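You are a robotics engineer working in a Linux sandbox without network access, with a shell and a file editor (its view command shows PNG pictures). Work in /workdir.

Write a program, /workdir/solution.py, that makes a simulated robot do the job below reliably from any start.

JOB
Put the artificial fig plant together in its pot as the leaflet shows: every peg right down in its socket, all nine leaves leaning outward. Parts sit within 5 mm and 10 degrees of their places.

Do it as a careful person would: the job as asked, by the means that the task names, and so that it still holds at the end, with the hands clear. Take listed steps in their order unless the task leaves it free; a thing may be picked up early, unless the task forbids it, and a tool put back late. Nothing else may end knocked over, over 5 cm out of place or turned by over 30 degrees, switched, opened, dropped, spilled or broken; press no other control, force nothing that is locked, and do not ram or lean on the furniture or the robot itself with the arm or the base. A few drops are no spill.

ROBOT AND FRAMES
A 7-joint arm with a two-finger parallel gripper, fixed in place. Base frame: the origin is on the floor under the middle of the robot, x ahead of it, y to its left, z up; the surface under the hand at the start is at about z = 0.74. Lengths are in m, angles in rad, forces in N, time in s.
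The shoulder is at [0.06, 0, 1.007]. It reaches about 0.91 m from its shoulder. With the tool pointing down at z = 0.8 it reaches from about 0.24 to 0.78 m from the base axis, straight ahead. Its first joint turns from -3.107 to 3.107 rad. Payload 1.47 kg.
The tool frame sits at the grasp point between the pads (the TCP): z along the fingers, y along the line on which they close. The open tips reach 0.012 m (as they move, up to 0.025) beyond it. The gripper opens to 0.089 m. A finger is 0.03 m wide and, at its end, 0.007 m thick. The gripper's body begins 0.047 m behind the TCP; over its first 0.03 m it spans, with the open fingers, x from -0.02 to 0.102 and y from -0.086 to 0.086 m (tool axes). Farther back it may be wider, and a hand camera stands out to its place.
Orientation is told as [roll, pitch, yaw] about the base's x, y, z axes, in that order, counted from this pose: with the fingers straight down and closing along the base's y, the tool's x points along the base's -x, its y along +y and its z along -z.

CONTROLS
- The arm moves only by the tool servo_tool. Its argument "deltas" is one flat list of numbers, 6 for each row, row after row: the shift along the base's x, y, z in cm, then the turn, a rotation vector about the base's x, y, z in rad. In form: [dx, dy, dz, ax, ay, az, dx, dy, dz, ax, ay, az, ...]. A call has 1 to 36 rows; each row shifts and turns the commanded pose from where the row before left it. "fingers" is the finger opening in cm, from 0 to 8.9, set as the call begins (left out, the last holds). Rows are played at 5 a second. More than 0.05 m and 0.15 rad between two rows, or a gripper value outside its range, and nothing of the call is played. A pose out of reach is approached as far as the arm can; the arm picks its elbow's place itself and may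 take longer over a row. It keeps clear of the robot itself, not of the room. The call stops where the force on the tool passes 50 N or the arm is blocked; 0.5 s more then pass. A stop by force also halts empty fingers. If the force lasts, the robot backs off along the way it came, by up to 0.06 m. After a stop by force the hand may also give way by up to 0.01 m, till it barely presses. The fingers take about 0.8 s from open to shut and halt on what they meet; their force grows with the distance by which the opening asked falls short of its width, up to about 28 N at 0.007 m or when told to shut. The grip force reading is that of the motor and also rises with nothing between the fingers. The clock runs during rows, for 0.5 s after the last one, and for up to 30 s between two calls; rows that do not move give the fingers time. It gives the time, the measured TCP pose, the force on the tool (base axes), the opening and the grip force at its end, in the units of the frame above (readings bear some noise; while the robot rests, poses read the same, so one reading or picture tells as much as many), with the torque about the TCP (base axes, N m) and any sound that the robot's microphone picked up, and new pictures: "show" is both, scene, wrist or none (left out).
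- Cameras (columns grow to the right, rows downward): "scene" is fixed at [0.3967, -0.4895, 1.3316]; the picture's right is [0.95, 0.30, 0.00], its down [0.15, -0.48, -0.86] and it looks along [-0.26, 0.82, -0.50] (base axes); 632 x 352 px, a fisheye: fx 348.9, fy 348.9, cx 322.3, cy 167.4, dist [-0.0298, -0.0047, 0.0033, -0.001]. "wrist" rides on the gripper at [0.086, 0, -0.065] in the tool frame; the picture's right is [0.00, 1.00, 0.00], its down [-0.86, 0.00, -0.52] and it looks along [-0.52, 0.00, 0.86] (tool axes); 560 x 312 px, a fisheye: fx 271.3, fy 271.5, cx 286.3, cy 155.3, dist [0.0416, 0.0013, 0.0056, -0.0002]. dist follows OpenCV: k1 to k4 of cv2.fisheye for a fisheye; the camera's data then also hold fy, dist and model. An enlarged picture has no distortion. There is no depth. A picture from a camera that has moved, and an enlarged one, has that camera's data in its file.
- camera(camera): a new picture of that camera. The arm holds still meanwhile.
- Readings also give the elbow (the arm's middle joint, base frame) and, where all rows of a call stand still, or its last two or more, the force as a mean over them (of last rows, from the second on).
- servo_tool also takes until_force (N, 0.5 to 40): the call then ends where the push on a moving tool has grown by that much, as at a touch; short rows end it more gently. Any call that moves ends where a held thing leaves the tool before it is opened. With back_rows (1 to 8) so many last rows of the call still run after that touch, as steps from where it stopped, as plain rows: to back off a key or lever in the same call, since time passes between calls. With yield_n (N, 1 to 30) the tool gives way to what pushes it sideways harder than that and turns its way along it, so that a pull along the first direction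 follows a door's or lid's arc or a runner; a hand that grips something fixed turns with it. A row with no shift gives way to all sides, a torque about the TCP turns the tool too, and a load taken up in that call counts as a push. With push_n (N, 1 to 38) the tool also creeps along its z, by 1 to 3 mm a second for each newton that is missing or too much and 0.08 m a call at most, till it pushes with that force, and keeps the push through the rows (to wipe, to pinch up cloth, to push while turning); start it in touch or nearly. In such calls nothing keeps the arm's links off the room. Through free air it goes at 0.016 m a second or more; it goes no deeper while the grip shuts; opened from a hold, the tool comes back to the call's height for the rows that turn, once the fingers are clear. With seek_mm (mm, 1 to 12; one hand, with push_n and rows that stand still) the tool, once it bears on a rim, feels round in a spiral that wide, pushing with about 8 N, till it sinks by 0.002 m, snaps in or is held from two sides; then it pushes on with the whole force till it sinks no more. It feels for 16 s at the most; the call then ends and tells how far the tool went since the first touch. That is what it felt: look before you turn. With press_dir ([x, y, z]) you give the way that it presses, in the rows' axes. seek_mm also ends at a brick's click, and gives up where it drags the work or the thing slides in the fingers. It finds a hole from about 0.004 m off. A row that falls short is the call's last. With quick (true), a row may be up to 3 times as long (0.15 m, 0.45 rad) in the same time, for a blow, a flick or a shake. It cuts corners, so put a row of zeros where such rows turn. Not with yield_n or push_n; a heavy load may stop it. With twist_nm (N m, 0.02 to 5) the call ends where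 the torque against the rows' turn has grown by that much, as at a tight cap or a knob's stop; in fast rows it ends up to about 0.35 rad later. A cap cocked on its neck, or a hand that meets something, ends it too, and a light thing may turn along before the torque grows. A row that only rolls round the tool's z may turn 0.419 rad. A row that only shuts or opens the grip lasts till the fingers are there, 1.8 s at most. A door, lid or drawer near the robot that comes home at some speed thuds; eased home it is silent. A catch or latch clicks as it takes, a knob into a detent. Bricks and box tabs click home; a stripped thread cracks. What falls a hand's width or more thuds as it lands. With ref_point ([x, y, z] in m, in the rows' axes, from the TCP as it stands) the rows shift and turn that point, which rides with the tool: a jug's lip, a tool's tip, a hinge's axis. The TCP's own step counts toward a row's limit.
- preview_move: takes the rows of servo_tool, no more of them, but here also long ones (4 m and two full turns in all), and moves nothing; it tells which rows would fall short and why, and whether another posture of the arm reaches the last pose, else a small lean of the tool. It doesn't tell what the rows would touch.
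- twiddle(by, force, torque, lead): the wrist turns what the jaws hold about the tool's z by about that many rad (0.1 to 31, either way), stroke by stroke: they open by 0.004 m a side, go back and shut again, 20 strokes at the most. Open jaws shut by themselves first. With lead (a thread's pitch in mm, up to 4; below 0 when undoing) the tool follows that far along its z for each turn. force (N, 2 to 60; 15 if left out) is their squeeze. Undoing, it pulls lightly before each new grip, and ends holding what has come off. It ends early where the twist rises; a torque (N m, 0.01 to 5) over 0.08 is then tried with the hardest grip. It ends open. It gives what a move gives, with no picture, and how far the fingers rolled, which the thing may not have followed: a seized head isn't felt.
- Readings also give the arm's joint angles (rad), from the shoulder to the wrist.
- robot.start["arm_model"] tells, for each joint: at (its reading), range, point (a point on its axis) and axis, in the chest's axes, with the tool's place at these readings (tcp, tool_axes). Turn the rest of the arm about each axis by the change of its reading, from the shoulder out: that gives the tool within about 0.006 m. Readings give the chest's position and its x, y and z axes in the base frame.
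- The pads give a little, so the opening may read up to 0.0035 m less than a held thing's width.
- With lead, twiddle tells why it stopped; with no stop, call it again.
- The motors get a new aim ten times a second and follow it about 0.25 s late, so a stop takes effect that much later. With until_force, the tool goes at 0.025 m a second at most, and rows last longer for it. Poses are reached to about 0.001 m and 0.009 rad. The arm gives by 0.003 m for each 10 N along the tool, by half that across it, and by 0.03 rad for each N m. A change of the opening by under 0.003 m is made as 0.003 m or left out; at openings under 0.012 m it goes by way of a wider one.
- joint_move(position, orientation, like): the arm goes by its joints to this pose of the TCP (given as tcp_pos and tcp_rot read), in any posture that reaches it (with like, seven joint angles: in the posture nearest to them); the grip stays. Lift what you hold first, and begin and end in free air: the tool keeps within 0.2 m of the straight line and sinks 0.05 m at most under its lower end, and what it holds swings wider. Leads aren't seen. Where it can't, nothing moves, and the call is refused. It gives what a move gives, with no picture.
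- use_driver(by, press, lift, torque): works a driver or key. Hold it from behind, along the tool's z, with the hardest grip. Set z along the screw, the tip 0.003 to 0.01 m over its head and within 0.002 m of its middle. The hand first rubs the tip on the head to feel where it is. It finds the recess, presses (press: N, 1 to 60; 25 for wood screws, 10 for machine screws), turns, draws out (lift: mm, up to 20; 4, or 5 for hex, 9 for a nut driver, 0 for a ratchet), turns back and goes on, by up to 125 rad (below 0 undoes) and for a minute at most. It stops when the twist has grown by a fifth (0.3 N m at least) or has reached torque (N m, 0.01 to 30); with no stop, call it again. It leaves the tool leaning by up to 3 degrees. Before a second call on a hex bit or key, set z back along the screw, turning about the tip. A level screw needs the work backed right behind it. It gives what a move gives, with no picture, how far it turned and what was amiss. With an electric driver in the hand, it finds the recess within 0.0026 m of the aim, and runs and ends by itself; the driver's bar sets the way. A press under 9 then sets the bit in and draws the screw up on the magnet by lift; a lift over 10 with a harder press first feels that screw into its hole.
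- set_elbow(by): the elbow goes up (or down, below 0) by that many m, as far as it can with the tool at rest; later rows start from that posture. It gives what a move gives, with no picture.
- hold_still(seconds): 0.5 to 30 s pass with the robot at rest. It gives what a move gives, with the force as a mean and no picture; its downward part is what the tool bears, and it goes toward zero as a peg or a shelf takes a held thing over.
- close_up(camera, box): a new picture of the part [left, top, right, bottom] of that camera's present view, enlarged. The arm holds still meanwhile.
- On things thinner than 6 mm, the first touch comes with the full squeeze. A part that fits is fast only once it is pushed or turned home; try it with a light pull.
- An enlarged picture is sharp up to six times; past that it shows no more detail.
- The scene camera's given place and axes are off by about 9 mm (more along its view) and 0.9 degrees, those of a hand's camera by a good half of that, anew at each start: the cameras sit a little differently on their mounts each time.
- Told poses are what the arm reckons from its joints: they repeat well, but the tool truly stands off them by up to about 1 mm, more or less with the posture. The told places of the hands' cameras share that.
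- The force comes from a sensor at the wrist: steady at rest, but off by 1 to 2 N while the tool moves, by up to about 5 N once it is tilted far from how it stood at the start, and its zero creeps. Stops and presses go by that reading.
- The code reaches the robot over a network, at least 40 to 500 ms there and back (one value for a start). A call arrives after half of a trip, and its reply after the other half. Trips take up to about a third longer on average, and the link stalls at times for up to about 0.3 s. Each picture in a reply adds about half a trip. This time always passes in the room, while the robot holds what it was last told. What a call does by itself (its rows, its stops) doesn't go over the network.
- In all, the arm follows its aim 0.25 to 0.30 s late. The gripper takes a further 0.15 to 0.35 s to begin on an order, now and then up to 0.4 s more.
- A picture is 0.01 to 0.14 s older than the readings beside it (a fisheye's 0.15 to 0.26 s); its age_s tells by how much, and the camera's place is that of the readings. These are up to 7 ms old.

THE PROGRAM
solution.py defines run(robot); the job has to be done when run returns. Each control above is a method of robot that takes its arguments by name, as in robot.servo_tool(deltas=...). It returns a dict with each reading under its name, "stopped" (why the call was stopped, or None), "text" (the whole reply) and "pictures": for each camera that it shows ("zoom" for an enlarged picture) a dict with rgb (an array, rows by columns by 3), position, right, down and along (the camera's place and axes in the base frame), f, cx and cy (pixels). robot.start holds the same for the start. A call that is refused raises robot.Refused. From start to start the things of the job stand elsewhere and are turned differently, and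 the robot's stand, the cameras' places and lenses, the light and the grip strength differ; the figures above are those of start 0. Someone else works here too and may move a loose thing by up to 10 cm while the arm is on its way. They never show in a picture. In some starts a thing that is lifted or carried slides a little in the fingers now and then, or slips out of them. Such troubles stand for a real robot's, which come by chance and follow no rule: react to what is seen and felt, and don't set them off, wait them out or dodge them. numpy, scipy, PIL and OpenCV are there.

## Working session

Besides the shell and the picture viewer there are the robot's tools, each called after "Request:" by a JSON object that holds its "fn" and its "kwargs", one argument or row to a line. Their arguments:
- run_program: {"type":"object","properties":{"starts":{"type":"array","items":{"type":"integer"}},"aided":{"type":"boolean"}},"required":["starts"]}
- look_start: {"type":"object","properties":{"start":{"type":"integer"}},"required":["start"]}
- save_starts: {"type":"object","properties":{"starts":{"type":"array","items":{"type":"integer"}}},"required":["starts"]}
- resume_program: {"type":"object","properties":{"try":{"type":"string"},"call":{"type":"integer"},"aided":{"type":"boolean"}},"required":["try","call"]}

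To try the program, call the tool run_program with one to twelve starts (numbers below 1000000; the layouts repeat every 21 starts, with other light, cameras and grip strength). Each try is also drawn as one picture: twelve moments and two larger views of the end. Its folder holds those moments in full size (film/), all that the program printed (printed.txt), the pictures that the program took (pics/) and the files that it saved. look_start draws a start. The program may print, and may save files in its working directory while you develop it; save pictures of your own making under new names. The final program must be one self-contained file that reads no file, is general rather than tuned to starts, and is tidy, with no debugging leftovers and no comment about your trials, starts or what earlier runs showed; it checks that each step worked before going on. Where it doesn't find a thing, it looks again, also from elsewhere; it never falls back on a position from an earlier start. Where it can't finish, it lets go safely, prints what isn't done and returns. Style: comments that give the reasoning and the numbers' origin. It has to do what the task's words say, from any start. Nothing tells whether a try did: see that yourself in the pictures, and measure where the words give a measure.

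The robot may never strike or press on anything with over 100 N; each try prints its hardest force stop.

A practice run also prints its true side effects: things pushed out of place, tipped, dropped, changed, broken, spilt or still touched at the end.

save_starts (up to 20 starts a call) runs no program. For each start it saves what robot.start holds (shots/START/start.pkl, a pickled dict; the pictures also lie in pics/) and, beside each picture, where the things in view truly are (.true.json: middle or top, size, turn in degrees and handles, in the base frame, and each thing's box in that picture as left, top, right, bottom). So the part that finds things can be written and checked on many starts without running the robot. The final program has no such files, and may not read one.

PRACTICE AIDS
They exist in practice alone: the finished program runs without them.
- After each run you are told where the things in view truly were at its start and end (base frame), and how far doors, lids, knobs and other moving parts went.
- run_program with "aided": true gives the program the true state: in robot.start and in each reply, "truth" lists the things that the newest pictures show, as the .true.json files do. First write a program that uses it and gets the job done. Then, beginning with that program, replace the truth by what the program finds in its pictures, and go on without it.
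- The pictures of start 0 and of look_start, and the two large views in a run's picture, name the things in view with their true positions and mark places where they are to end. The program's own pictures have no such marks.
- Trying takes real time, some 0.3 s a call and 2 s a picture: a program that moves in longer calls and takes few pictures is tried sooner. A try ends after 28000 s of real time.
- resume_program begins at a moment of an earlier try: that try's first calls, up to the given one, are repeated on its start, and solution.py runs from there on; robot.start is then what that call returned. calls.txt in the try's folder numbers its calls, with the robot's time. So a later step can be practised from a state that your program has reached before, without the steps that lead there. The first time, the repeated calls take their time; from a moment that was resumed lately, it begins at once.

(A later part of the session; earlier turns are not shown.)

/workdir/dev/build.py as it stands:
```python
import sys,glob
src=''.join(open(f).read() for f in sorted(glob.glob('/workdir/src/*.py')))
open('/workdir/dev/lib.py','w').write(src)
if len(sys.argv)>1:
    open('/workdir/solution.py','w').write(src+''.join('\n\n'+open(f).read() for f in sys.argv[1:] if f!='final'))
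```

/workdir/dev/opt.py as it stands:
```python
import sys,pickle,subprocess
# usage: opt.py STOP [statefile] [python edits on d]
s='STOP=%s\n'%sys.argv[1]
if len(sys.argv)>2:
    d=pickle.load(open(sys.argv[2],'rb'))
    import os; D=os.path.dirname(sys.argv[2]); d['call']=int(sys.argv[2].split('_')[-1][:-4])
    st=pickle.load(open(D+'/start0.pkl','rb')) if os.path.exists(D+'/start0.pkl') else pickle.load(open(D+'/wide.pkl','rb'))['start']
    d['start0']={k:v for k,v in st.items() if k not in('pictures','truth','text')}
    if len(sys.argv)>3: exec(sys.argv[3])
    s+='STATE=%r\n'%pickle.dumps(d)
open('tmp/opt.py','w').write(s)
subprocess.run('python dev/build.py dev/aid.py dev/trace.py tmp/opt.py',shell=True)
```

```bash
cd /workdir; cat src/g_plant.py; cat dev/aid.py dev/trace.py
```

```text
# ---------------------------------------------------------------- the plant and the table

# The leaflet's steps after the first, which is the pot itself.
STEPS = [('gravel', None)] + [step for k in range(3) for step in [('trunk', k)] + [('leaf', k)] * 3] + [('bud', None)]
FIXTURES = [('pot', None), ('holder', None), ('holder', None), ('leaflet', None)]


def peg_length(part):
    return dict(gravel=POT_BOSS - POT_FLOOR, trunk=TRUNK_PEG, leaf=LEAF_PEG, bud=BUD_PEG)[part.kind] * MM


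def key_turn(pot, views):
    """How far the pot's three-sided socket is turned. Its corners make three dark spots on rings round the axis."""
    rings = np.concatenate([circle(r, 60) for r in (6, 7, 8)])
    X = apply(pot.T, np.c_[rings, np.full(len(rings), POT_BOSS)] * MM)
    light = sum(sample(view.soft, view.project(X)[None])[0].sum(1) for view in views)
    return np.angle(-light @ unit(rings).dot((1, 1j)) ** 3) / 3


def fit_in_place(part, views, others):
    """Fits a part that should be in its socket. That leaves it free only to rise and to tip, so even a single
    picture tells its height."""
    part.T = part.place @ turn(y=DROOP * (part.kind == 'leaf'))
    side = 0.8 if part.kind == 'gravel' else 0.2
    return refit(part, views, others, [([side, side, 1, 1.5, 2, 1.5], 3 * MM), ([side, side, 6, 3, 4, 3], 10 * MM)],
                 np.eye(4))


def seated(part, within):
    """Whether a part is right down in its socket, and turned by less than the task's 10 degrees."""
    off = inv(part.place) @ part.T
    angle = lean(off) if part.kind in ('gravel', 'bud') else norm(rotvec(off[:3, :3]))
    return off[2, 3] < within and norm(off[:2, 3]) < within and angle < 9.5 * DEG


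class Plant:
    """The pot and the parts on it, in their order. Each has its pose in its base's axes as `sits`."""

    def __init__(self, pot):
        self.pot, self.parts = pot, []

    @property
    def lacking(self):
        """The steps that are still to be done, in their order."""
        steps = list(STEPS)
        for part in self.parts:
            steps.remove((part.kind, part.size))
        return steps

    @property
    def cloud(self):
        return np.concatenate([thing.cloud(7 * MM) for thing in [self.pot] + self.parts])

    def base(self, part):
        k = {'gravel': -1, 'bud': 2, 'leaf': part.size}.get(part.kind, (part.size or 0) - 1)
        return next((p for p in self.parts if (p.kind, p.size) == ('trunk', k)), self.pot)

    def seats(self, part):
        """The free places for a part, in its base's axes."""
        base = self.base(part)
        if part.kind == 'leaf':
            taken = [p.seat for p in self.parts if p.name == part.name]
            return [S for S in cups(part.size) if not any(np.allclose(S, used) for used in taken)]
        if part.kind == 'trunk':
            return top(part.size - 1)
        height = POT_FLOOR if part.kind == 'gravel' else TRUNK_HEIGHT[base.size]
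        return [shift(z=height * MM) @ turn(z=a * DEG) for a in range(0, 360, 40)]

    def attach(self, part, seat):
        part.base, part.seat = self.base(part), seat
        part.sits = inv(part.base.T) @ part.T
        self.parts.append(part)

    def carry(self, moved):
        """Takes in a new pose of one member: those that sit on it go along."""
        for part in self.parts:
            if part is moved:
                part.sits = inv(part.base.T) @ part.T
            part.T = part.base.T @ part.sits

    def on(self, base):
        """All that stands on a member."""
        return [above for part in self.parts if part.base is base for above in [part] + self.on(part)]

    def measure(self, views, things):
        """Takes in how the pot is turned and how the trunks lean. The leaves show that better than they do."""
        trunks = [part for part in self.parts if part.kind == 'trunk']
        if not trunks:
            self.pot.T = self.pot.T @ turn(z=key_turn(self.pot, views))
            return self.carry(self.pot)
        start, trials = self.pot.T, []
        for angle in np.array([0, 15, -15, 30, -30, 45, -45, 60]) * DEG:  # it looks the same every 120 degrees
            self.pot.T = start @ turn(z=angle)
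            self.carry(self.pot)
            agrees = fit(self.pot, views, things, [0.5, 0.5, 0.5, 0.1, 0.1, 6], 10 * MM, np.eye(4), self.parts,
                         starts=16, count=150)
            trials.append((agrees, self.pot.T))
            if agrees > 0.7:
                break
        self.pot.T = max(trials, key=lambda trial: trial[0])[1]
        self.carry(self.pot)
        for trunk in trunks:
            fit(trunk, views, things, [0.5, 0.5, 1, 2, 2, 2], 6 * MM, np.eye(4),
                [leaf for leaf in self.on(trunk) if leaf.kind == 'leaf' and leaf.base is trunk], starts=16, count=300)
            self.carry(trunk)

    def before(self, part):
        """The plant as it will stand when the last part of this kind and size is due."""
        plant = Plant(self.pot)
        plant.parts = list(self.parts)
        last = max(k for k, step in enumerate(self.lacking) if step == (part.kind, part.size))
        for step in self.lacking[:last]:
            ghost = Thing(*step)
            seat = plant.seats(ghost)[0]
            ghost.T = plant.base(ghost).T @ seat @ turn(y=DROOP * (ghost.kind == 'leaf'))
            plant.attach(ghost, seat)
        return plant

    def places(self, part):
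        """The free places for a part, in the base frame."""
        return [self.base(part).T @ S for S in self.seats(part)]


class Order:
    """Decides which part is moved next: into the plant, or first aside, or pushed to where it can be taken."""
    EASY = 4.0  # a plan that costs more is not used if there is a way round it

    def __init__(self, planner, plant, things):
        self.planner, self.plant, self.things = planner, plant, things
        self.loose = [t for t in things if (t.kind, t.size) in STEPS and t not in plant.parts]

    def without(self, *gone):
        return [t for t in self.things if t not in gone]

    def into_plant(self, part, *gone):
        return self.planner.direct(part, self.without(part, *gone), self.plant.places(part))

    def aside(self, part, *gone):
        return self.planner.lift(part, self.without(part, *gone))

    def later(self, part, T):
        """The cost of taking a part that lies at T into the plant when its turn comes."""
        plant = self.plant.before(part)
        fixed = [t for t in self.things if t not in self.loose + self.plant.parts + [part]] + plant.parts
        plan = self.planner.direct(part.at(T), fixed, plant.places(part), good=1.5)
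        if plan:
            return plan.cost
        plan = self.planner.lift(part.at(T), fixed)  # it will have to be put down once more
        return 10 + (plan.cost if plan else 20)

    def freeing(self, part, depth=2):
        """The plan that sets a part aside, or else a neighbour that is in its way."""
        near = sorted((t for t in self.loose if t is not part and norm(t.middle - part.T[:3, 3]) < 0.2),
                      key=lambda t: norm(t.cloud(7 * MM) - part.T[:3, 3]).min())
        over = [t for t in near if lies_over(t, part)]
        own = self.aside(part)
        if own and (not depth or not over and own.cost < 2 * self.EASY):
            return own
        for other in (over or near[:3]) if depth else ():
            helped = self.aside(part, other)
            if over or helped and (not own or helped.cost < own.cost - 1):
                plan = self.freeing(other, depth - 1)
                if plan:
                    return plan
        return own

    def next(self, kind, size):
        """The next part to move, and how: 'in', 'aside' or 'push'."""
        axis = self.plant.pot.T[:2, 3]
        due = sorted((t for t in self.loose if (t.kind, t.size) == (kind, size)), key=lambda t: norm(t.T[:2, 3] - axis))
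        plans = [plan for plan in map(self.into_plant, due) if plan]
        ready = [plan for plan in plans if plan.cost < self.EASY and not any(
            lies_over(t, plan.part) for t in self.loose if t is not plan.part)]
        if ready and kind == 'leaf':
            # Leaves spread over the table, so what they would put out of reach is moved while there is room.
            for part in self.loose:
                near = part is not ready[0].part and norm(part.T[:2, 3] - axis) < 0.3 and not part.parked
                if near and self.later(part, part.T) > self.EASY:
                    plan = self.freeing(part)
                    if plan is None:
                        return part, 'push'
                    if not plan.part.parked:
                        return plan.part, 'aside'
        if ready:
            return ready[0].part, 'in'
        for part in due:
            plan = part.parked < 3 and self.freeing(part)
            if plan and plan.part.parked < 3:
                return plan.part, 'aside'
        if plans:
            return min(plans, key=lambda plan: plan.cost).part, 'in'
        return min(due, key=lambda part: part.parked), 'push'
# ---- development helpers
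import pickle, time, os
def overlay(view,traces,z=1,flip=True):
    im=cv2.resize((255*(view.rgb/255.)**0.75).astype(np.uint8),None,fx=z,fy=z,interpolation=cv2.INTER_CUBIC)
    for t in traces:
        if t.view is view:
            for u,h in zip(t.u,t.hits()):
                x,y=np.round((u+0.5)*z-0.5).astype(int); im[y:y+2,x:x+2]=(255,255,0) if h else (255,0,0)
    return np.ascontiguousarray(im[::-1,::-1] if flip else im)
NSHOT=[0]
def shot(name,view,things=()):
    NSHOT[0]+=1
    cv2.imwrite('v%03d_%s.jpg'%(NSHOT[0],name.replace(' ','_')),overlay(view,[t for th in things for t in getattr(th,'traces',[])])[...,::-1])
def six(T): return np.round(np.r_[T[:3,3]/MM,rotvec(T[:3,:3])/DEG],2).tolist()
def from_truth(t):
    n=t['name']; c=np.array(t['centre']); R=turn(z=t['yaw']*DEG)
    if 'leaflet' in n: return Thing('leaflet',None,shift(c[0],c[1],0.74)@R@turn(z=np.pi/2))
    if 'holder' in n: return Thing('holder',None,shift(c[0],c[1],0.74)@R@turn(z=np.pi/2))
    if 'pot' in n: return Thing('pot',None,shift(c[0],c[1],0.74)@R@turn(z=60*DEG))
    if 'gravel' in n: return Thing('gravel',None,shift(c[0],c[1],c[2]-0.008))
    if 'bud' in n: return Thing('bud',None,shift(c[0],c[1],c[2]-0.0185))
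    if 'trunk' in n:
        th=Thing('trunk',LENGTHS.index(n.split()[0])); m=apply(turn(z=60*DEG),th.shape.corners); m=(m.min(0)+m.max(0))/2
        th.T=shift(*c)@R@shift(*-m)@turn(z=60*DEG); return th
    if 'leaf' in n:
        th=Thing('leaf',SIZES.index(n.split()[0])); th.T=shift(*c)@R@turn(y=t['tilt']*DEG)@shift(*-th.shape.middle); return th
# ---- development tracing: wraps the job's steps, logs fits and saves overlays
import traceback, builtins
JOB=[None]; LOGF=open('log.txt','w'); TRUTH={}
def L(*a):
    j=JOB[0]; t=j.hand.reply.get('time',0) if j else 0
    LOGF.write('%6.1f #%d '%(t,NCALL[0])+' '.join(str(x) for x in a)+'\n'); LOGF.flush()
_print=print
def print(*a):
    L('>>',*a)
    if not str(a[0]).endswith(' is in.'): _print('%.0f'%JOB[0].hand.reply.get('time',0),*a)
NCALL=[0]; DEEP=[0]
_fit=fit
def fit(thing,views,others,sigma,reach,pivot=None,riders=(),**how):
    T0=thing.T; a=_fit(thing,views,others,sigma,reach,pivot,riders,**how)
    if not DEEP[0]:
        P=pose(p=thing.shape.middle) if pivot is None else pivot
        if thing.kind in('leaf','trunk','bud') and pivot is None: P=pose(p=UP*np.mean(handle(thing)[:2])*MM)
        L('   fit',thing.name,'r%.1f'%(reach/MM),'a %.2f'%a,[round(float(agreement([t])),2) for t in thing.traces] if len(views)>1 and not riders else '',six(inv(T0@P)@thing.T@P))
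        v=views[-1]; v.tr=getattr(v,'tr',{}); v.tr[id(thing)]=thing.traces
        if not hasattr(v,'n'): NSHOT[0]+=1; v.n='v%03d_%d_%s_%s.jpg'%(NSHOT[0],NCALL[0],PHASE[0],thing.name.replace(' ','_'))
        cv2.imwrite(v.n,overlay(v,[t for tr in v.tr.values() for t in tr])[...,::-1],[1,80])
    return a
PHASE=['']
def quiet(cls,name):
    f=getattr(cls,name)
    def g(*a,**k):
        DEEP[0]+=1
        try: return f(*a,**k)
        finally: DEEP[0]-=1
    setattr(cls,name,g)
quiet(Scene,'find'); quiet(Scene,'gone')
def gdesc(G):
    z=-G[:3,2]; y=G[:3,1]; psi=np.degrees(np.arctan2(-y[0],y[1])); zz=turn(z=-psi*DEG)[:3,:3]@z; return 'spin %.0f pitch %.0f'%(psi,np.degrees(np.arctan2(-zz[0],zz[2])))
def traced(name):
    f=getattr(Job,name)
    def g(self,*a,**k):
        PHASE[0]=name; t0=time.process_time(); L(name.upper(),*[x.name+' '+str(x.T[:3,3].round(3))+' tilt %.0f'%(lean(x.T)/DEG) if isinstance(x,Thing) else gdesc(x.G) if isinstance(x,Grasp) else '' if callable(x) else x for x in a])
        try: return f(self,*a,**k)
        finally:
            if name in('survey','search'): L('  things',*['%s %s %.0f;'%(t.name,t.middle.round(3),lean(t.T)/DEG) for t in self.things if not self.in_plant(t)],'missing',self.missing())
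            if name in('survey','gauge'): L('  camera',six(self.hand.error),'table %.4f'%self.table)
            if name=='insert' and self.plant.parts: p=self.plant.parts[-1]; L('  sits',p.name,six(inv(p.seat)@p.sits),'lean %.1f'%(lean(p.T)/DEG))
            if name=='review': L('  reviewed',*['%s %s;'%(p.name,np.round(six(inv(p.seat)@p.sits),1).tolist()) for p in self.plant.parts])
            if name=='gauge' and self.plant: L('  potyaw %.1f'%((bearing(self.plant.pot.T[:3,0])/DEG-60)%120),'true',POTYAW[0]%120)
            if name in('survey','search','gauge','insert','park','review'):
                pickle.dump(dump(self),open('state_%d.pkl'%NCALL[0],'wb'))
    setattr(Job,name,g)
_offset=Job.offset
def offset(self,reach):
    o=_offset(self,reach); L('   offset',np.round(o/MM,2).tolist(),'rot',np.round(six(inv(self.held.place)@self.held.T)[3:],1).tolist(),terr(self.held)); return o
def terr(part):
    c=[np.array(t['centre']) for t in SEEN[0] if part.name.split()[-1] in t['name']]
    if not c or part.kind!='leaf': return ''
    c=min(c,key=lambda c:norm(c-part.middle)); return 'terr %s'%np.round((apply(inv(part.T),c)-part.shape.middle)/MM,1).tolist()
SEEN=[[]]
Job.offset=offset
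def dump(j):
    ix=lambda t:j.things.index(t)
    return dict(error=j.hand.error,table=j.table,white=j.scene.white,edge=j.scene.edge,things=[(t.kind,t.size,t.T,t.parked) for t in j.things],clues=j.clues,T=j.hand.T,
                doubt=j.doubt,held=j.held and (j.held.kind,j.held.size,j.grasp.G,j.bound_for_plant),plant=j.plant and (ix(j.plant.pot) if j.plant.pot in j.things else None,[(ix(p),p.seat) for p in j.plant.parts if p in j.things]))
def restore(j,d):
    j.hand.error=d['error']; j.table=d['table']; s=j.scene=Scene.__new__(Scene); s.table,s.white,s.edge=d['table'],d['white'],d['edge']; s.things=[]; j.clues=d['clues']; j.doubt=d.get('doubt',False)
    for k,z,T,n in d['things']: s.things.append(Thing(k,z,T)); s.things[-1].parked=n
    if d['plant']:
        j.plant=Plant(s.things[d['plant'][0]]); j.planner=Planner(j.hand.joints,j.table,s.edge)
        for i,seat in d['plant'][1]: j.plant.attach(s.things[i],seat)
    if d['held']: k,z,G,b=d['held']; j.held=Thing(k,z,j.hand.T@inv(G)); j.grasp=j.gripped=Grasp(j.held,G); j.bound_for_plant=b
for n in ('survey','search','gauge','take','pinch','insert','park','let_go','lower','review','find_pot','push'): traced(n)
class Spy:
    def __init__(s,r):
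        s.r=r; s.start=r.start; s.Refused=r.Refused
        if STATE:
            d=pickle.loads(STATE); s.now=r.servo_tool(deltas=[0]*6,show='wrist'); s.start=dict(d['start0'],pictures=s.now['pictures'],width=s.now['width']); NCALL[0]=d['call']+1
    def __getattr__(s,n):
        f=getattr(s.r,n)
        def g(**k):
            try: rep=f(**k)
            except s.Refused as e: L('   REFUSED',n,str(e)[:200],k); raise
            NCALL[0]+=1
            if n in('servo_tool','joint_move'):
                L('  ',n[:5],len(k.get('deltas',()))//6,{a:round(b,2) for a,b in k.items() if a in('fingers','until_force')},'p',rep['tcp_pos'],'F',rep['wrist_force'],'w',rep['width'],(rep['stopped'] or '')[:60],rep.get('sound') or '','q',np.round(rep['joint angles'],2).tolist(),*(['like',np.round(np.subtract(rep['joint angles'],k['like']),2).tolist()] if 'like' in k else []))
                Q[0]=rep['joint angles']
            if n=='servo_tool':
                CMD[0]=None if rep['stopped'] or CMD[0] is None else CMD[0]+np.reshape(k['deltas'],(-1,6))[:,:3].sum(0)/100
            if n=='joint_move': CMD[0]=None
            if n=='preview_move' and 'every row' not in rep['text']: L('   PREVIEW',rep['text'][:200],'q',Q[0])
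            if n in('camera','close_up'):
                pic=next(iter(rep['pictures'].values())); R=np.array([pic['right'],pic['down'],pic['along']]).T; p=(pose(R,pic['position'])@inv(MOUNT))[:3,3]
                if CMD[0] is None: CMD[0]=p; L('    @ reset')
                else: L('    @',np.round((p-CMD[0])/MM,2).tolist(),'aim',np.round((p-JOB[0].hand.T[:3,3])/MM,2).tolist())
            if n=='camera' and SAVE_WIDE: cv2.imwrite('w%04d.jpg'%NCALL[0],np.asarray(rep['pictures']['wrist']['rgb'])[::-1,::-1,::-1])
            if n=='camera': WIDE.append((NCALL[0],rep['pictures']['wrist'],JOB[0].hand.opening))
            if rep.get('truth'): SEEN[0]=rep['truth']
            for t in rep.get('truth') or []:
                if 'pot' in t['name']: POTYAW[0]=t['yaw']
                LAST[t.get('id',t['name'])]=t
                old=TRUTH.setdefault(t['name'],[]); c=np.array(t['centre'])
                if not any(norm(c-o)<0.004 for o in old): old.append(c); L('      truth',t['name'],t['centre'],t.get('tilt'))
            return rep
        return g
Q=[0]; CMD=[None]; POTYAW=[0]; LAST={}; SAVE_WIDE=False; WIDE=[]; STATE=None; STOP=99
_Job=Job; _run=run
class Job(_Job):
    def __init__(self,robot):
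        JOB[0]=self; _Job.__init__(self,robot)
        if STATE: self.hand.reply=robot.now; restore(self,pickle.loads(STATE))
    def advance(self):
        if 14-len(self.lacking)>=STOP: raise KeyboardInterrupt
        _Job.advance(self)
def run(robot):
    t0=time.process_time(); spy=Spy(robot); pickle.dump({k:v for k,v in spy.start.items() if k not in('pictures','truth','text')},open('start0.pkl','wb'))
    try: _run(spy)
    except KeyboardInterrupt: pass
    except Exception: L(traceback.format_exc()); _print(traceback.format_exc()[-900:])
    _print('lacking',len(JOB[0].lacking),'cpu %.0f'%(time.process_time()-t0))
    pickle.dump(dict(wide=WIDE,start=robot.start,error=JOB[0].hand.error),open('wide.pkl','wb'))
```

```bash
cd /workdir; sed -n 1,270p src/h_job.py
```

```text
# ---------------------------------------------------------------- the job

class Job:
    """Looks over the table, then moves one part at a time. Whatever goes wrong raises a Setback, after which
    `advance` goes on from what is then known."""
    PATIENCE = 12  # setbacks in a row, with no part added, before it gives up

    def __init__(self, robot):
        self.hand = Hand(robot)
        self.scene = self.plant = self.planner = None
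        self.table = 0.74  # as the task gives it, until the pot has been measured
        self.held = self.gripped = self.grasp = None  # a part, how it was gripped and how it was last seen to sit
        self.bound_for_plant = False
        self.way_back = None  # the pose to return to when the hand is down among things
        self.clues = []       # where things that are missing were last seen
        self.doubt = False    # whether the plant has to be looked over before the hand comes near it

    # ------------------------------------------------------------ moving and looking

    @property
    def things(self):
        return self.scene.things if self.scene else []

    def router(self, opening=0.0):
        load = self.held and apply(inv(self.grasp.G), self.held.shape.cloud(7 * MM))
        floor = self.plant.cloud[:, 2].max() if self.doubt else 0.0
        return Router(self.hand.joints, Room(self.things, self.table), max(opening, self.hand.opening), load, floor)

    def move(self, T, posture=None, **how):
        """Moves the tool and makes sure that the load is still there. Tells whether the hand got to the end."""
        arrived = self.hand.go(T, **how) if posture is None else self.hand.repose(T, posture)
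        if self.held:
            self.held.T = self.hand.T @ inv(self.grasp.G)
            if self.hand.opening < self.grasp.width - 4 * MM:  # the pads give by 3.5 mm at most
                part, self.held = self.held, None
                self.clues.append(part.middle)
                self.mistrust_plant()
                raise Setback('the %s slipped out of the fingers' % part.name)
        return arrived

    def mistrust_plant(self):
        """After a mishap near it. The pot is so light that it slides away at a touch that cannot be felt."""
        if self.plant and norm(self.hand.T[:2, 3] - self.plant.pot.T[:2, 3]) < 0.3:
            self.doubt = True

    def creep(self, T, step=8 * MM):
        """A short move close to things."""
        if not self.move(T, step=step, swing=0.05, rest=3, until_force=10):
            if not self.held:
                self.hand.joints.barred.append(T)
            self.mistrust_plant()
            raise Setback('the hand met something')

    def withdraw(self):
        if self.way_back is not None:
            T, self.way_back = self.way_back, None
            self.move(T, step=10 * MM, swing=0.05, rest=1)

    def reaches(self, T, opening=None):
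        """Travels to a pose through free air, if there is a way."""
        self.withdraw()
        hand = self.hand
        stages = self.router(opening or 0.0).route(hand.T, hand.q, T)
        if stages is None:
            return False
        stopped = False
        with contextlib.suppress(hand.robot.Refused):
            stopped = not all(self.move(*stage) for stage in stages)
            if not stopped and hand.can_go(T):
                stopped = not self.move(T, rest=3, opening=opening)
                if not stopped:
                    return True
        hand.joints.barred.append(T)
        if stopped:
            self.mistrust_plant()
            raise Setback('the arm stopped short')
        return False

    def travel(self, *poses, opening=None):
        """Travels to the first of these poses that can be reached."""
        if not any(self.reaches(T, opening) for T in poses):
            self.hand.joints.barred.append(poses[0])
            raise Setback('no free way for the hand')

    def ring(self, target, count, stances, above=0.0):
        """Goes round a target and yields at up to `count` stops. stances: distances and slants, best first."""
        self.withdraw()
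        router, stops = self.router(), []
        for heading in bearing(target) + (np.arange(count) + 0.5) * 2 * np.pi / count:
            for distance, slant in stances:
                T = viewpoint(target, distance, heading, slant * DEG, above)
                q = self.hand.joints.solve(T)
                if q is not None and router.clear(T, q, 30 * MM):
                    stops.append((q[6], T))
                    break
        for _, T in sorted(stops, key=lambda stop: stop[0], reverse=bool(self.hand.q[6] > 0)):
            if self.reaches(T):
                yield T

    # ------------------------------------------------------------ finding things

    def sweep(self):
        """Fisheye pictures of the whole table, from two arcs round the robot that end where the table does. The
        picture's long side lies along the radius, and the fingers are shut to hide little."""
        hand, views = self.hand, []
        start = angle = bearing(hand.T[:3, 3])
        white = table_colour([hand.lens])

        def stop(radius, height, side):
            eye = np.array([0.06 + radius * np.cos(angle), radius * np.sin(angle), self.table + height])
            return viewpoint(eye, 0, angle + side * np.pi / 2, 12 * DEG)

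        inner, outer = (0.38, 0.35, 1), (0.57, 0.39, -1)
        hand.grip(0)
        with contextlib.suppress(hand.robot.Refused):
            hand.repose(stop(*inner), hand.joints.solve(stop(*inner)))
        # The top fills 0.25 to 0.5 of a picture from over it, and under 0.1 once the outer arc has left it.
        for arc, way, ended in ((inner, -1, lambda blue: blue < 0.2), (outer, 1, lambda blue: blue < 0.12 and angle > start),
                                (inner, -1, lambda blue: angle < start + 0.45)):
            while True:
                self.reaches(stop(*arc))
                views.append(hand.look())
                if ended((classes(views[-1], white)['table'] * ~views[-1].handed()).mean()) or way * (angle - start) > 2.1:
                    break
                angle += way * 17 * DEG
        return views

    def survey(self):
        hand = self.hand
        hand.locate_camera()
        views = self.sweep()
        scene = self.scene = Scene(views, self.table)
        # The pot and the holders are large and are seen from all round, so they tell how the camera is turned.
        scene.find(views, FIXTURES[:3])
        hand.calibrate([hand.lens, views[0]], [(t, best_views(t, views, 6)) for t in scene.things], 6 * MM, views)
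        for thing in scene.things:
            settle(thing, best_views(thing, views, 4), scene.things, 2 * MM, starts=4)
        scene.find(views, self.missing())
        if self.missing():
            self.search(lambda: not self.missing())

    def missing(self):
        known = collections.Counter((t.kind, t.size) for t in self.things + [self.held] if t)
        return list((collections.Counter(FIXTURES + STEPS) - known).elements())

    def lose(self, thing):
        self.things.remove(thing)
        self.clues.append(thing.middle)

    def search(self, enough):
        """Looks for what is missing: where it was last seen, and then all over the table until it has enough."""
        self.withdraw()
        self.hand.grip(0)
        low, high = self.scene.edge.min(0), self.scene.edge.max(0)
        places = [p for p in itertools.product(*(np.arange(a + 0.1, b, 0.2) for a, b in zip(low, high)))
                  if inside(self.scene.edge, p) > 0.05 and norm(p) < 0.8]
        clues, self.clues = self.clues, []
        places.sort(key=lambda p: norm(p - (clues[0] if clues else self.hand.T[:3, 3])[:2]))
        for k, place in enumerate(clues + places):
            if not self.missing() or k >= len(clues) and enough():
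                return
            target = np.r_[place[:2], self.table + 0.02]
            views = [self.hand.look() for _ in self.ring(target, 6, ((0.33, 28), (0.42, 28), (0.5, 15), (0.42, 42)))]
            if views:
                for thing in [t for t in self.things if t.kind != 'leaflet' and not self.in_plant(t)]:
                    if norm(thing.middle - target) < 0.2 and all(
                            self.scene.gone(thing, view) for view in best_views(thing, views, 2) or views):
                        self.things.remove(thing)
                self.scene.find(views, self.missing(), target)

    def in_plant(self, thing):
        return self.plant is not None and thing in [self.plant.pot] + self.plant.parts

    def gauge(self):
        """Measures the pot from close by. That gives the table's height, the turn of the three-sided socket and,
        with the fingers, the last word on how the camera sits."""
        hand = self.hand
        pot = next(t for t in self.things if t.kind == 'pot')
        boss = apply(pot.T, UP * POT_BOSS * MM)
        hand.grip(30 * MM)
        views = [hand.look(boss, 0.06) for _ in self.ring(boss, 4, ((0.19, 25), (0.25, 20), (0.32, 15)), 0.1)]
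        if len(views) < 2 or fit(pot, views, self.things, [3, 3, 2, 0.2, 0.2, 0.1], 8 * MM) < 0.5:
            self.lose(pot)
            raise Setback('the pot is not where it was')
        hand.grip(20 * MM)
        hand.calibrate(views + [hand.look(apply(hand.T, UP * 0.01), 0.03)], [(pot, views)], 2.5 * MM, views)
        pot.T = pot.T @ turn(z=key_turn(pot, views))
        self.table = self.scene.table = pot.T[2, 3]
        self.plant, self.planner = Plant(pot), Planner(hand.joints, self.table, self.scene.edge)

    # ------------------------------------------------------------ looking the plant over

    def find_pot(self):
        """Finds the pot near where it stood, by looking in under the leaves."""
        pot = self.plant.pot
        views = [self.hand.look() for _ in self.ring(pot.middle, 8, ((0.45, 42), (0.56, 42), (0.5, 28), (0.55, 15)))]
        found = self.scene.without([pot] + self.plant.parts).find(views, [('pot', None)], pot.middle)
        if not found:
            raise Setback('the pot is not to be seen')
        pot.T = shift(*(found[0].T - pot.T)[:2, 3]) @ pot.T
        self.plant.carry(pot)

    def review(self):
        """Looks at the plant from all round, and keeps in it only the parts that are down in their sockets."""
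        plant, pot, X = self.plant, self.plant.pot, self.plant.cloud
        middle = np.r_[pot.T[:2, 3], max(X[:, 2].max() - 0.1, pot.middle[2])]
        stances = (0.3, 35), (0.36, 35), (0.4, 22), (0.45, 12)
        views = [self.hand.look(X, 0.015) for _ in self.ring(middle, 4, stances)]
        tries = [([d, d, 1, 0.1, 0.1, 0.1], 2 * d * MM) for d in (2, 7)]
        if len(views) < 2 or refit(pot, views, self.things, tries) < 0.5:
            self.find_pot()
            raise Setback('the pot had moved')
        plant.measure(views, self.things)
        self.doubt, astray = False, []
        for part in plant.parts[::-1]:
            if plant.on(part) or part.kind == 'gravel' and plant.parts[1:]:
                continue  # what stands on it shows that it is in place
            agrees = fit_in_place(part, views, self.things)
            if agrees > 0.45 and seated(part, 3 * MM):  # from this far, heights are good to 1 mm
                plant.carry(part)
                continue
            plant.parts.remove(part)
            astray.append(part.name)
            if agrees < 0.6:
                self.lose(part)
        if astray:
            raise Setback('not in place: ' + ', '.join(astray))

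    # ------------------------------------------------------------ taking a part

    def order(self):
        return Order(self.planner, self.plant, self.things)

    def close_look(self, part, *more):
        """An enlarged picture of a part's handle and what is near it, and of other points if given."""
        X = part.cloud(7 * MM)
        return self.hand.look(np.concatenate([X[norm(X - centre(part)) < 0.05], *more]), 4 * MM)

    def inspect(self, part, poses, opening):
        """Measures a loose part from the first of these poses that can be reached, or else from any side, and
        makes sure that its neighbours are still there too."""
        self.travel(*poses, *(viewpoint(part.middle, 0.25, bearing(part.middle) + heading * DEG, slant * DEG)
                              for slant in (25, 50) for heading in (90, -90, 45, -45, 135, -135, 0)), opening=opening)
        wide, view = self.hand.look(), self.hand.look(part.cloud(7 * MM), 12 * MM)
        moved = [t for t in self.things if t is not part and t.kind != 'leaflet' and not self.in_plant(t)
                 and norm(t.middle - centre(part)) < 0.25 and self.scene.gone(t, wide)]
        if all(settle(part, [view], self.things, reach) < 0.65 for reach in (6 * MM, 12 * MM, 4 * MM)):
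            moved.append(part)
        for thing in moved:
            self.lose(thing)
        if moved:
            raise Setback('not where it was: ' + ', '.join(t.name for t in moved))
        return view

    def push(self, part):
        """Pushes a part that cannot be taken as it lies, and then looks for it anew."""
        part.parked += 1
        self.inspect(part, [], 0.0)
        plan = self.planner.push(part, [t for t in self.things if t is not part])
        if plan is None:
            raise Setback('no way to move the ' + part.name)
        start, end = plan
        self.travel(shift(z=STANDOFF) @ start, opening=0.0)
        self.way_back = self.hand.T
        self.creep(start)
        self.lose(part)
        self.move(end, step=4 * MM, rest=1, until_force=10)
        self.way_back = shift(z=STANDOFF) @ self.hand.T
```

```bash
cd /workdir; sed -n 271,520p src/h_job.py
```

```text
        self.hand.joints.barred.append(start)  # should this not have helped, it is tried in another way
        self.mistrust_plant()
        raise Setback('the %s had to be pushed free' % part.name)

    def take(self, part, for_plant):
        hand = self.hand

        def planned():
            plan = self.order().into_plant(part) if for_plant else self.order().aside(part)
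            if plan is None:
                raise Setback('no way to take the %s as it lies' % part.name)
            return plan.grasp

        # One picture tells distance poorly, so the first is taken from beside the way in.
        grasp = planned()
        views = [self.inspect(part, [part.T @ grasp.G @ shift(0, side * aside, -back) for aside, back in (
            (0.08, 0.08), (0.06, 0.13), (0.04, 0.06)) for side in (1, -1)], grasp.opening)]
        grasp = planned()
        self.travel(part.T @ grasp.G @ shift(z=-STANDOFF), opening=grasp.opening)
        self.way_back = hand.T
        for back, reach in ((15 * MM, 4 * MM), (0, 2 * MM), (0, 1.5 * MM), (0, 1.5 * MM)):
            view = self.close_look(part)
            if settle(part, views + [view], self.things, reach) < 0.5 or agreement(part.traces[-1:]) < 0.4:
                self.lose(part)
                raise Setback('the %s has moved' % part.name)
            if apart(hand.T @ shift(z=0.02), part.T @ grasp.G @ shift(z=0.02))[0] < 0.6 * MM:
                break
            self.creep(part.T @ grasp.G @ shift(z=-back))
        self.pinch(part, grasp)
        self.bound_for_plant = for_plant

    def pinch(self, part, grasp):
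        hand = self.hand
        G, way = inv(part.T) @ hand.T, way_out(part)
        if not -3.5 * MM < hand.grip(0) - grasp.width < 2.5 * MM:
            hand.grip(grasp.opening)
            self.lose(part)
            raise Setback('the fingers did not close on the ' + part.name)
        self.things.remove(part)
        self.held, self.way_back, self.bound_for_plant = part, None, False
        self.grasp = self.gripped = Grasp(part, centred(part, G))
        self.move(shift(*way * STANDOFF) @ hand.T, step=8 * MM, rest=2)
        self.regard(self.close_look(part))

    def regard(self, view):
        """Measures how the held part sits; it may slide and pivot between the pads. One picture hardly tells
        its distance, so that is kept as it was gripped unless the part has plainly moved."""
        part, G = self.held, self.gripped.G
        view = copy.copy(view)
        view.opening -= 1.6 * MM  # next to the pads their shadow hides the part's edges
        part.T = view.tool @ inv(G)
        pivot = jaws(part, G)
        sight = pivot[:3, 3] - apply(inv(part.T), view.T[:3, 3])
        pivot = pivot @ turn(y=np.arctan2(sight @ pivot[:3, 0], sight[2]))  # z along the line of sight
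        tries = ([0.7, 0.3, 0.1, 1.5, 1, 1.5], 2 * MM), ([4, 0.3, 2, 4, 10, 4], 8 * MM)
        if refit(part, [view], self.things, tries, pivot) < 0.6:
            self.bound_for_plant = False
            raise Setback('the %s is not seen as it was gripped' % part.name)
        self.grasp = Grasp(part, inv(part.T) @ view.tool)
        distance, angle = apart(inv(G) @ pivot, inv(self.grasp.G) @ pivot)
        if distance > 1.5 * MM or angle > 4 * DEG:
            self.gripped = self.grasp

    # ------------------------------------------------------------ putting it in

    def sight(self, part, reach):
        """Measures a base with the part over it or in it. A trunk stands loosely and tips with its load."""
        base = part.base
        X = base.cloud(7 * MM)
        view = self.close_look(part, X[X[:, 2] > X[:, 2].max() - 0.05])
        if part is self.held:
            part.T = view.tool @ inv(self.grasp.G)
        tip, spin = (0.2, 0.1) if base.kind == 'pot' else (1.5, 2)
        tries = [([d, d, d / 2, tip * wide, tip * wide, spin * wide], 2 * d * MM)
                 for d, wide in ((reach / MM / 2, 1), (3, 1.5), (8, 2))]
        start = base.T
        if refit(base, [view], self.things + [part], tries, np.eye(4)) < 0.55:
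            base.T, self.doubt = start, True
            raise Setback('the plant is not where it was')
        self.plant.carry(base)
        return view

    def offset(self, reach):
        """Where the tip of the held part's peg is, from where it belongs and in the socket's axes."""
        part, tip = self.held, UP * -peg_length(self.held)
        self.regard(self.sight(part, reach))
        return apply(inv(part.place) @ part.T, tip) - tip

    def over_seat(self, height, nudge=(0, 0, 0)):
        """The tool's pose with the held part at a height over its seat. nudge: x and y (mm) and a tilt (degrees)."""
        tip = shift(z=-peg_length(self.held))
        return (self.held.place @ shift(nudge[0] * MM, nudge[1] * MM, height)
                @ tip @ turn(y=nudge[2] * DEG) @ inv(tip) @ self.grasp.G)

    def lower(self, nudge):
        """Lines the peg up with its socket and pushes it in. Tells whether it went right down."""
        part, peg = self.held, peg_length(self.held)
        for _ in range(3):  # each move errs by about 0.4 mm; a leaf's slot takes 1.1 along and 0.7 across
            self.creep(self.over_seat(peg + 2.5 * MM, nudge), 4 * MM)
            if (abs(self.offset(1.5 * MM)[:2] / MM - nudge[:2]) < (0.6, 0.35)).all():
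                break
        # The trunks give way under the push, so it aims well past the seat and ends by force.
        for push in (5, 8, 12):
            self.move(self.over_seat(-6 * MM, nudge), step=1.2 * MM, rest=1, until_force=push)
            height, nudge = self.offset(3 * MM)[2], (0, 0, 0)
            if not MM < height < peg - 5 * MM:  # else it is in the socket, but rubbing
                break
        if abs(height - peg) < 5 * MM:
            # It stands on the socket's rim. That tells what the picture cannot: how far it is from the camera.
            sight = unit(apply(part.T, -UP * peg) - (self.hand.T @ MOUNT @ self.hand.error)[:3, 3])
            part.T = shift(*sight * np.clip((peg - height) / (sight @ part.place[:3, 2]), -8 * MM, 8 * MM)) @ part.T
            self.grasp = self.gripped = Grasp(part, inv(part.T) @ self.hand.T)
        return height < 2 * MM  # that is as well as one picture tells it

    def insert(self):
        plant, part, peg = self.plant, self.held, peg_length(self.held)
        part.base, seats = plant.base(part), plant.seats(part)
        costs = [self.planner.seat_cost(self.planner.socket_room(part.at(place), self.things), place, self.grasp)
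                 for place in plant.places(part)]
        self.bound_for_plant = (plant.lacking[0] == (part.kind, part.size) and min(costs) < np.inf
                                and self.grasp.gap(self.grasp.trunk) > -1.5 * MM)
        if not self.bound_for_plant:
            raise Setback('the %s cannot go in as it is held' % part.name)
        part.seat = seats[np.argmin(costs)]
        # The first look is from over the whole plant, in case it has been moved.
        clear = max(plant.cloud[:, 2].max() + 10 * MM - part.place[2, 3], 35 * MM)
        self.travel(*(self.over_seat(peg + height) for height in (clear, 35 * MM, 15 * MM)))
        self.way_back = self.hand.T
        self.offset(5 * MM)
        self.creep(self.over_seat(peg + 10 * MM))
        self.offset(3 * MM)
        tilt = 4 * (part.kind == 'leaf')  # then one edge of the peg finds the slot first
        if not any(map(self.lower, ((0, 0, 0), (0, 0, 0), (0, 0, tilt), (1.2, 0, -tilt), (-1.2, 0, 0)))):
            self.bound_for_plant = False
            raise Setback('the %s does not go in' % part.name)
        self.let_go(self.grasp.release)
        plant.attach(part, part.seat)
        self.doubt = True
        if fit_in_place(part, [self.sight(part, 6 * MM)], self.things) > 0.55 and seated(part, 1.5 * MM):
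            plant.carry(part)
            self.doubt = not plant.lacking  # the finished plant is looked over once more

    def let_go(self, opening):
        """Opens the fingers and draws them back along their own length, as far as the arm reaches."""
        hand = self.hand
        self.things.append(self.held)
        self.held = self.way_back = None
        hand.grip(opening)
        ends = [hand.T @ shift(z=-share * STANDOFF) for share in (1, 0.75, 0.5)]
        self.move(next((T for T in ends if hand.joints.track(T, hand.q) is not None), ends[-1]), step=6 * MM, rest=3)

    def park(self):
        part, order = self.held, self.order()
        self.withdraw()
        end = self.planner.parking(part, self.grasp, self.things, lambda T: order.later(part, T))
        if end is None:
            raise Setback('no room to put down the ' + part.name)
        self.travel(shift(z=STANDOFF) @ end @ self.grasp.G)
        self.way_back = self.hand.T
        with contextlib.suppress(Setback):
            self.regard(self.close_look(part))
        self.move(shift(z=6 * MM) @ end @ self.grasp.G, step=10 * MM, until_force=4)
        self.move(shift(z=-MM) @ end @ self.grasp.G, step=1.2 * MM, rest=1, until_force=3)
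        part.parked += 1
        self.let_go(self.grasp.opening)
        part.T = settled(part, part.T)
        if settle(part, [self.hand.look(part.cloud(7 * MM), 15 * MM)], self.things, 8 * MM) < 0.65:
            self.lose(part)
            raise Setback('the %s did not stay as it was put down' % part.name)

    # ------------------------------------------------------------ all of it

    @property
    def lacking(self):
        return self.plant.lacking if self.plant else STEPS

    def at_hand(self):
        """Whether the thing that is needed next has been found."""
        due = self.lacking[0] if self.plant else FIXTURES[0]
        return any((t.kind, t.size) == due and not self.in_plant(t) for t in self.things)

    def advance(self):
        """Does the next thing that is needed."""
        if self.scene is None:
            self.survey()
        elif self.held and self.bound_for_plant and not self.doubt:
            self.insert()
        elif self.held:
            self.park()
        elif self.doubt:
            self.review()
        elif self.clues or not self.at_hand():
            self.search(self.at_hand)
            if not self.at_hand():
                raise Setback('not found: ' + ', '.join(Thing(*m).name for m in self.missing()))
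        elif self.plant is None:
            self.gauge()
        else:
            part, how = self.order().next(*self.lacking[0])
            if how == 'push':
                self.push(part)
            else:
                self.take(part, how == 'in')

    def build(self):
        setbacks, fewest = 0, len(STEPS)
        while (self.lacking or self.doubt) and setbacks < self.PATIENCE:
            try:
                self.advance()
            except (Setback, self.hand.robot.Refused) as setback:
                print('Setback: %s.' % setback)
                setbacks += 1
                if setbacks % 5 == 0:  # what was out of reach may not be from here
                    self.hand.joints.barred.clear()
            if len(self.lacking) < fewest:
                print('The %s is in.' % self.plant.parts[-1].name)
                setbacks, fewest = 0, len(self.lacking)
                self.hand.joints.barred.clear()

    def leave(self):
        """Puts down what is still in the hand, and lifts the hand clear of everything."""
        with contextlib.suppress(Setback):
            if self.held:
                self.park()
        with contextlib.suppress(Setback):
            self.withdraw()
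            if self.held:
                drop = self.held.cloud(7 * MM)[:, 2].min() - self.table + 5 * MM
                self.move(shift(z=-drop) @ self.hand.T, step=4 * MM, rest=1, until_force=3)
                self.let_go(self.grasp.opening)
        up = self.router().rise(self.hand.T, self.hand.q, self.table + 0.4)  # the plant is 0.31 m high
        if up:
            self.hand.go(up[0], rest=2)


def run(robot):
    job = Job(robot)
    try:
        job.build()
    finally:
        job.leave()
    if job.lacking:
        print('Not done. Still to be put in:', ', '.join(Thing(*step).name for step in job.lacking))
    else:
        print('All parts were put in, but the last check could not be made.' if job.doubt else 'The plant is complete.')
```

```bash
cd /workdir; cp -r src src_bak_031; python dev/opt.py 99; python -c "import ast;ast.parse(open('solution.py').read())"; ls runs | tail -5
```

```text
030_start75
030_start76
030_start78
030_start80
030_start81
```

Request:
{"fn": "run_program", "kwargs": {
  "starts": [66,68,72,78,84,85,86,88,90,91,92,95],
  "aided": true
}}

```text
start 66: the program ran to its end; ended at 1692 s after 847 calls; force stops 0; side effects: none; picture: runs/031_start66/film.png
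truly, at the start (base frame, m): white plant pot middle [0.383, 0.42, 0.784], turned -128.0 degrees; gravel bed middle [0.239, 0.335, 0.748], turned 108.0 degrees; long trunk piece middle [0.123, 0.415, 0.782], turned -168.0 degrees; large plastic leaf middle [0.449, 0.658, 0.744], turned 69.0 degrees; large plastic leaf middle [0.195, 0.697, 0.797], turned 45.0 degrees; large plastic leaf middle [0.065, 0.743, 0.744], turned -132.0 degrees; medium trunk piece middle [0.264, 0.497, 0.756], turned 89.0 degrees; medium plastic leaf middle [0.53, 0.406, 0.747], turned 57.0 degrees; medium plastic leaf middle [0.584, 0.319, 0.8], turned 56.0 degrees; medium plastic leaf middle [0.749, 0.129, 0.744], turned 21.0 degrees; short trunk piece middle [0.299, 0.444, 0.764], turned 129.0 degrees; small plastic leaf middle [0.345, 0.215, 0.744], turned 141.0 degrees; small plastic leaf middle [0.523, 0.247, 0.749], turned -15.0 degrees; small plastic leaf middle [0.612, 0.186, 0.747], turned -22.0 degrees; plastic bud middle [0.572, 0.131, 0.784], turned -34.0 degrees; stem holder middle [0.12, 0.622, 0.753], turned -45.0 degrees
truly, at the end (base frame, m): white plant pot middle [0.383, 0.42, 0.784], turned -128.0 degrees; gravel bed middle [0.383, 0.421, 0.82], turned -170.0 degrees; long trunk piece middle [0.392, 0.419, 0.851], turned -8.0 degrees; large plastic leaf middle [0.328, 0.349, 0.909], turned -128.0 degrees; large plastic leaf middle [0.349, 0.504, 0.909], turned 112.0 degrees; large plastic leaf middle [0.472, 0.408, 0.909], turned -8.0 degrees; medium trunk piece middle [0.387, 0.426, 0.91], turned -128.0 degrees; medium plastic leaf middle [0.41, 0.357, 0.967], turned -68.0 degrees; medium plastic leaf middle [0.314, 0.43, 0.967], turned 172.0 degrees; medium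 plastic leaf middle [0.425, 0.475, 0.967], turned 52.0 degrees; short trunk piece middle [0.389, 0.42, 0.961], turned -8.0 degrees; small plastic leaf middle [0.363, 0.467, 1.011], turned 112.0 degrees; small plastic leaf middle [0.352, 0.38, 1.011], turned -128.0 degrees; small plastic leaf middle [0.433, 0.413, 1.011], turned -7.0 degrees; plastic bud middle [0.383, 0.42, 1.013], turned -15.0 degrees
1692 The plant is complete.
lacking 0 cpu 503

start 68: the simulator could not run this start; take another

start 72: the simulator could not run this start; take another

start 78: the simulator could not run this start; take another

start 84: the program ran to its end; ended at 1115 s after 684 calls; force stops 0; side effects: none; picture: runs/031_start84/film.png
truly, at the start (base frame, m): white plant pot middle [0.506, -0.116, 0.784], turned 167.0 degrees; gravel bed middle [0.31, -0.133, 0.748], turned 79.0 degrees; long trunk piece middle [0.354, 0.009, 0.782], turned -137.0 degrees; large plastic leaf middle [0.626, 0.038, 0.744], turned 125.0 degrees; large plastic leaf middle [0.588, 0.196, 0.747], turned -172.0 degrees; large plastic leaf middle [0.541, 0.312, 0.757], turned 175.0 degrees; medium trunk piece middle [0.42, 0.269, 0.782], turned -133.0 degrees; medium plastic leaf middle [0.548, -0.247, 0.744], turned -15.0 degrees; medium plastic leaf middle [0.509, -0.441, 0.8], turned 1.0 degrees; medium plastic leaf middle [0.591, -0.553, 0.744], turned 87.0 degrees; short trunk piece middle [0.386, 0.406, 0.774], turned 125.0 degrees; small plastic leaf middle [0.338, -0.224, 0.744], turned 15.0 degrees; small plastic leaf middle [0.372, -0.411, 0.797], turned 1.0 degrees; small plastic leaf middle [0.413, -0.538, 0.747], turned -70.0 degrees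; plastic bud middle [0.348, -0.54, 0.784], turned -89.0 degrees; stem holder middle [0.419, -0.443, 0.753], turned -89.0 degrees
truly, at the end (base frame, m): white plant pot middle [0.507, -0.116, 0.784], turned 169.0 degrees; gravel bed middle [0.507, -0.116, 0.82], turned 64.0 degrees; long trunk piece middle [0.513, -0.109, 0.851], turned 49.0 degrees; large plastic leaf middle [0.566, -0.047, 0.909], turned 49.0 degrees; large plastic leaf middle [0.419, -0.098, 0.909], turned 169.0 degrees; large plastic leaf middle [0.537, -0.201, 0.909], turned -71.0 degrees; medium trunk piece middle [0.515, -0.117, 0.91], turned 169.0 degrees; medium plastic leaf middle [0.462, -0.168, 0.967], turned -131.0 degrees; medium plastic leaf middle [0.485, -0.05, 0.967], turned 109.0 degrees; medium plastic leaf middle [0.575, -0.128, 0.967], turned -11.0 degrees; short trunk piece middle [0.501, -0.114, 0.961], turned 170.0 degrees; small plastic leaf middle [0.457, -0.106, 1.011], turned 170.0 degrees; small plastic leaf middle [0.54, -0.076, 1.011], turned 50.0 degrees; small plastic leaf middle [0.524, -0.162, 1.011], turned -70.0 degrees; plastic bud middle [0.507, -0.115, 1.013], turned -8.0 degrees
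1115 The plant is complete.
lacking 0 cpu 475

start 85: the simulator could not run this start; take another

start 86: the simulator could not run this start; take another

start 88: the simulator could not run this start; take another

start 90: the simulator could not run this start; take another

start 91: the simulator could not run this start; take another

start 92: the simulator could not run this start; take another

start 95: the simulator could not run this start; take another
```

```bash
cd /workdir; df -h . /tmp; free -m; ls runs | grep ^031; du -sh runs; for d in runs/031_*; do echo $d $(ls $d | wc -l) $(ls $d | grep -v '^v\|^state' | tr '\n' ' '); done; ps aux | head -20
```

```text
Filesystem      Size  Used Avail Use% Mounted on
/dev/vda        252G  9.6G   72G  12% /
/dev/vda        252G  9.6G   72G  12% /
               total        used        free      shared  buff/cache   available
Mem:            3984         395        3459          13         384        3589
Swap:              0           0           0
031_start66
031_start68
031_start72
031_start78
031_start84
031_start85
031_start86
031_start88
031_start90
031_start91
031_start92
031_start95
8.2G	runs
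runs/031_start66 249 calls.txt film film.png log.txt pics printed.txt solution.py start0.pkl wide.pkl
runs/031_start68 137 log.txt pics printed.txt solution.py start0.pkl
runs/031_start72 133 log.txt pics printed.txt solution.py start0.pkl
runs/031_start78 149 log.txt pics printed.txt solution.py start0.pkl
runs/031_start84 214 calls.txt film film.png log.txt pics printed.txt solution.py start0.pkl wide.pkl
runs/031_start85 150 log.txt pics printed.txt solution.py start0.pkl
runs/031_start86 145 log.txt pics printed.txt solution.py start0.pkl
runs/031_start88 146 log.txt pics printed.txt solution.py start0.pkl
runs/031_start90 172 log.txt pics printed.txt solution.py start0.pkl
runs/031_start91 155 log.txt pics printed.txt solution.py start0.pkl
runs/031_start92 139 log.txt pics printed.txt solution.py start0.pkl
runs/031_start95 156 log.txt pics printed.txt solution.py start0.pkl
USER       PID %CPU %MEM    VSZ   RSS TTY      STAT START   TIME COMMAND
root         1  0.5  0.3  66644 14476 ?        S<Ll 10:54   4:01 /process_api --firecracker-init --addr 0.0.0.0:2024 --max-ws-buffer-size 32768 --block-local-connections --log-vsock-port 5002 --control-vsock-port 5001 --listen-vsock-port 2024 --tcp-readiness-only --auth-required
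root         2  0.0  0.0      0     0 ?        S    10:54   0:00 [kthreadd]
root         3  0.0  0.0      0     0 ?        S    10:54   0:00 [pool_workqueue_release]
root         4  0.0  0.0      0     0 ?        I<   10:54   0:00 [kworker/R-rcu_gp]
root         5  0.0  0.0      0     0 ?        I<   10:54   0:00 [kworker/R-sync_wq]
root         6  0.0  0.0      0     0 ?        I<   10:54   0:00 [kworker/R-kvfree_rcu_reclaim]
root         7  0.0  0.0      0     0 ?        I<   10:54   0:00 [kworker/R-slub_flushwq]
root         8  0.0  0.0      0     0 ?        I<   10:54   0:00 [kworker/R-netns]
root        10  0.0  0.0      0     0 ?        I<   10:54   0:00 [kworker/0:0H-kblockd]
root        13  0.0  0.0      0     0 ?        I<   10:54   0:00 [kworker/R-mm_percpu_wq]
root        14  0.0  0.0      0     0 ?        S    10:54   0:01 [ksoftirqd/0]
root        15  0.0  0.0      0     0 ?        I    10:54   0:08 [rcu_preempt]
root        16  0.0  0.0      0     0 ?        S    10:54   0:00 [rcu_exp_par_gp_kthread_worker/0]
root        17  0.0  0.0      0     0 ?        S    10:54   0:00 [rcu_exp_gp_kthread_worker]
root        18  0.0  0.0      0     0 ?        S    10:54   0:00 [migration/0]
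root        19  0.0  0.0      0     0 ?        I<   10:54   0:00 [kworker/R-vmap_drain]
root        20  0.0  0.0      0     0 ?        I<   10:54   0:00 [kworker/R-vmap_drain_helpers]
root        21  0.0  0.0      0     0 ?        S    10:54   0:00 [cpuhp/0]
root        22  0.0  0.0      0     0 ?        S    10:54   0:00 [cpuhp/1]
```

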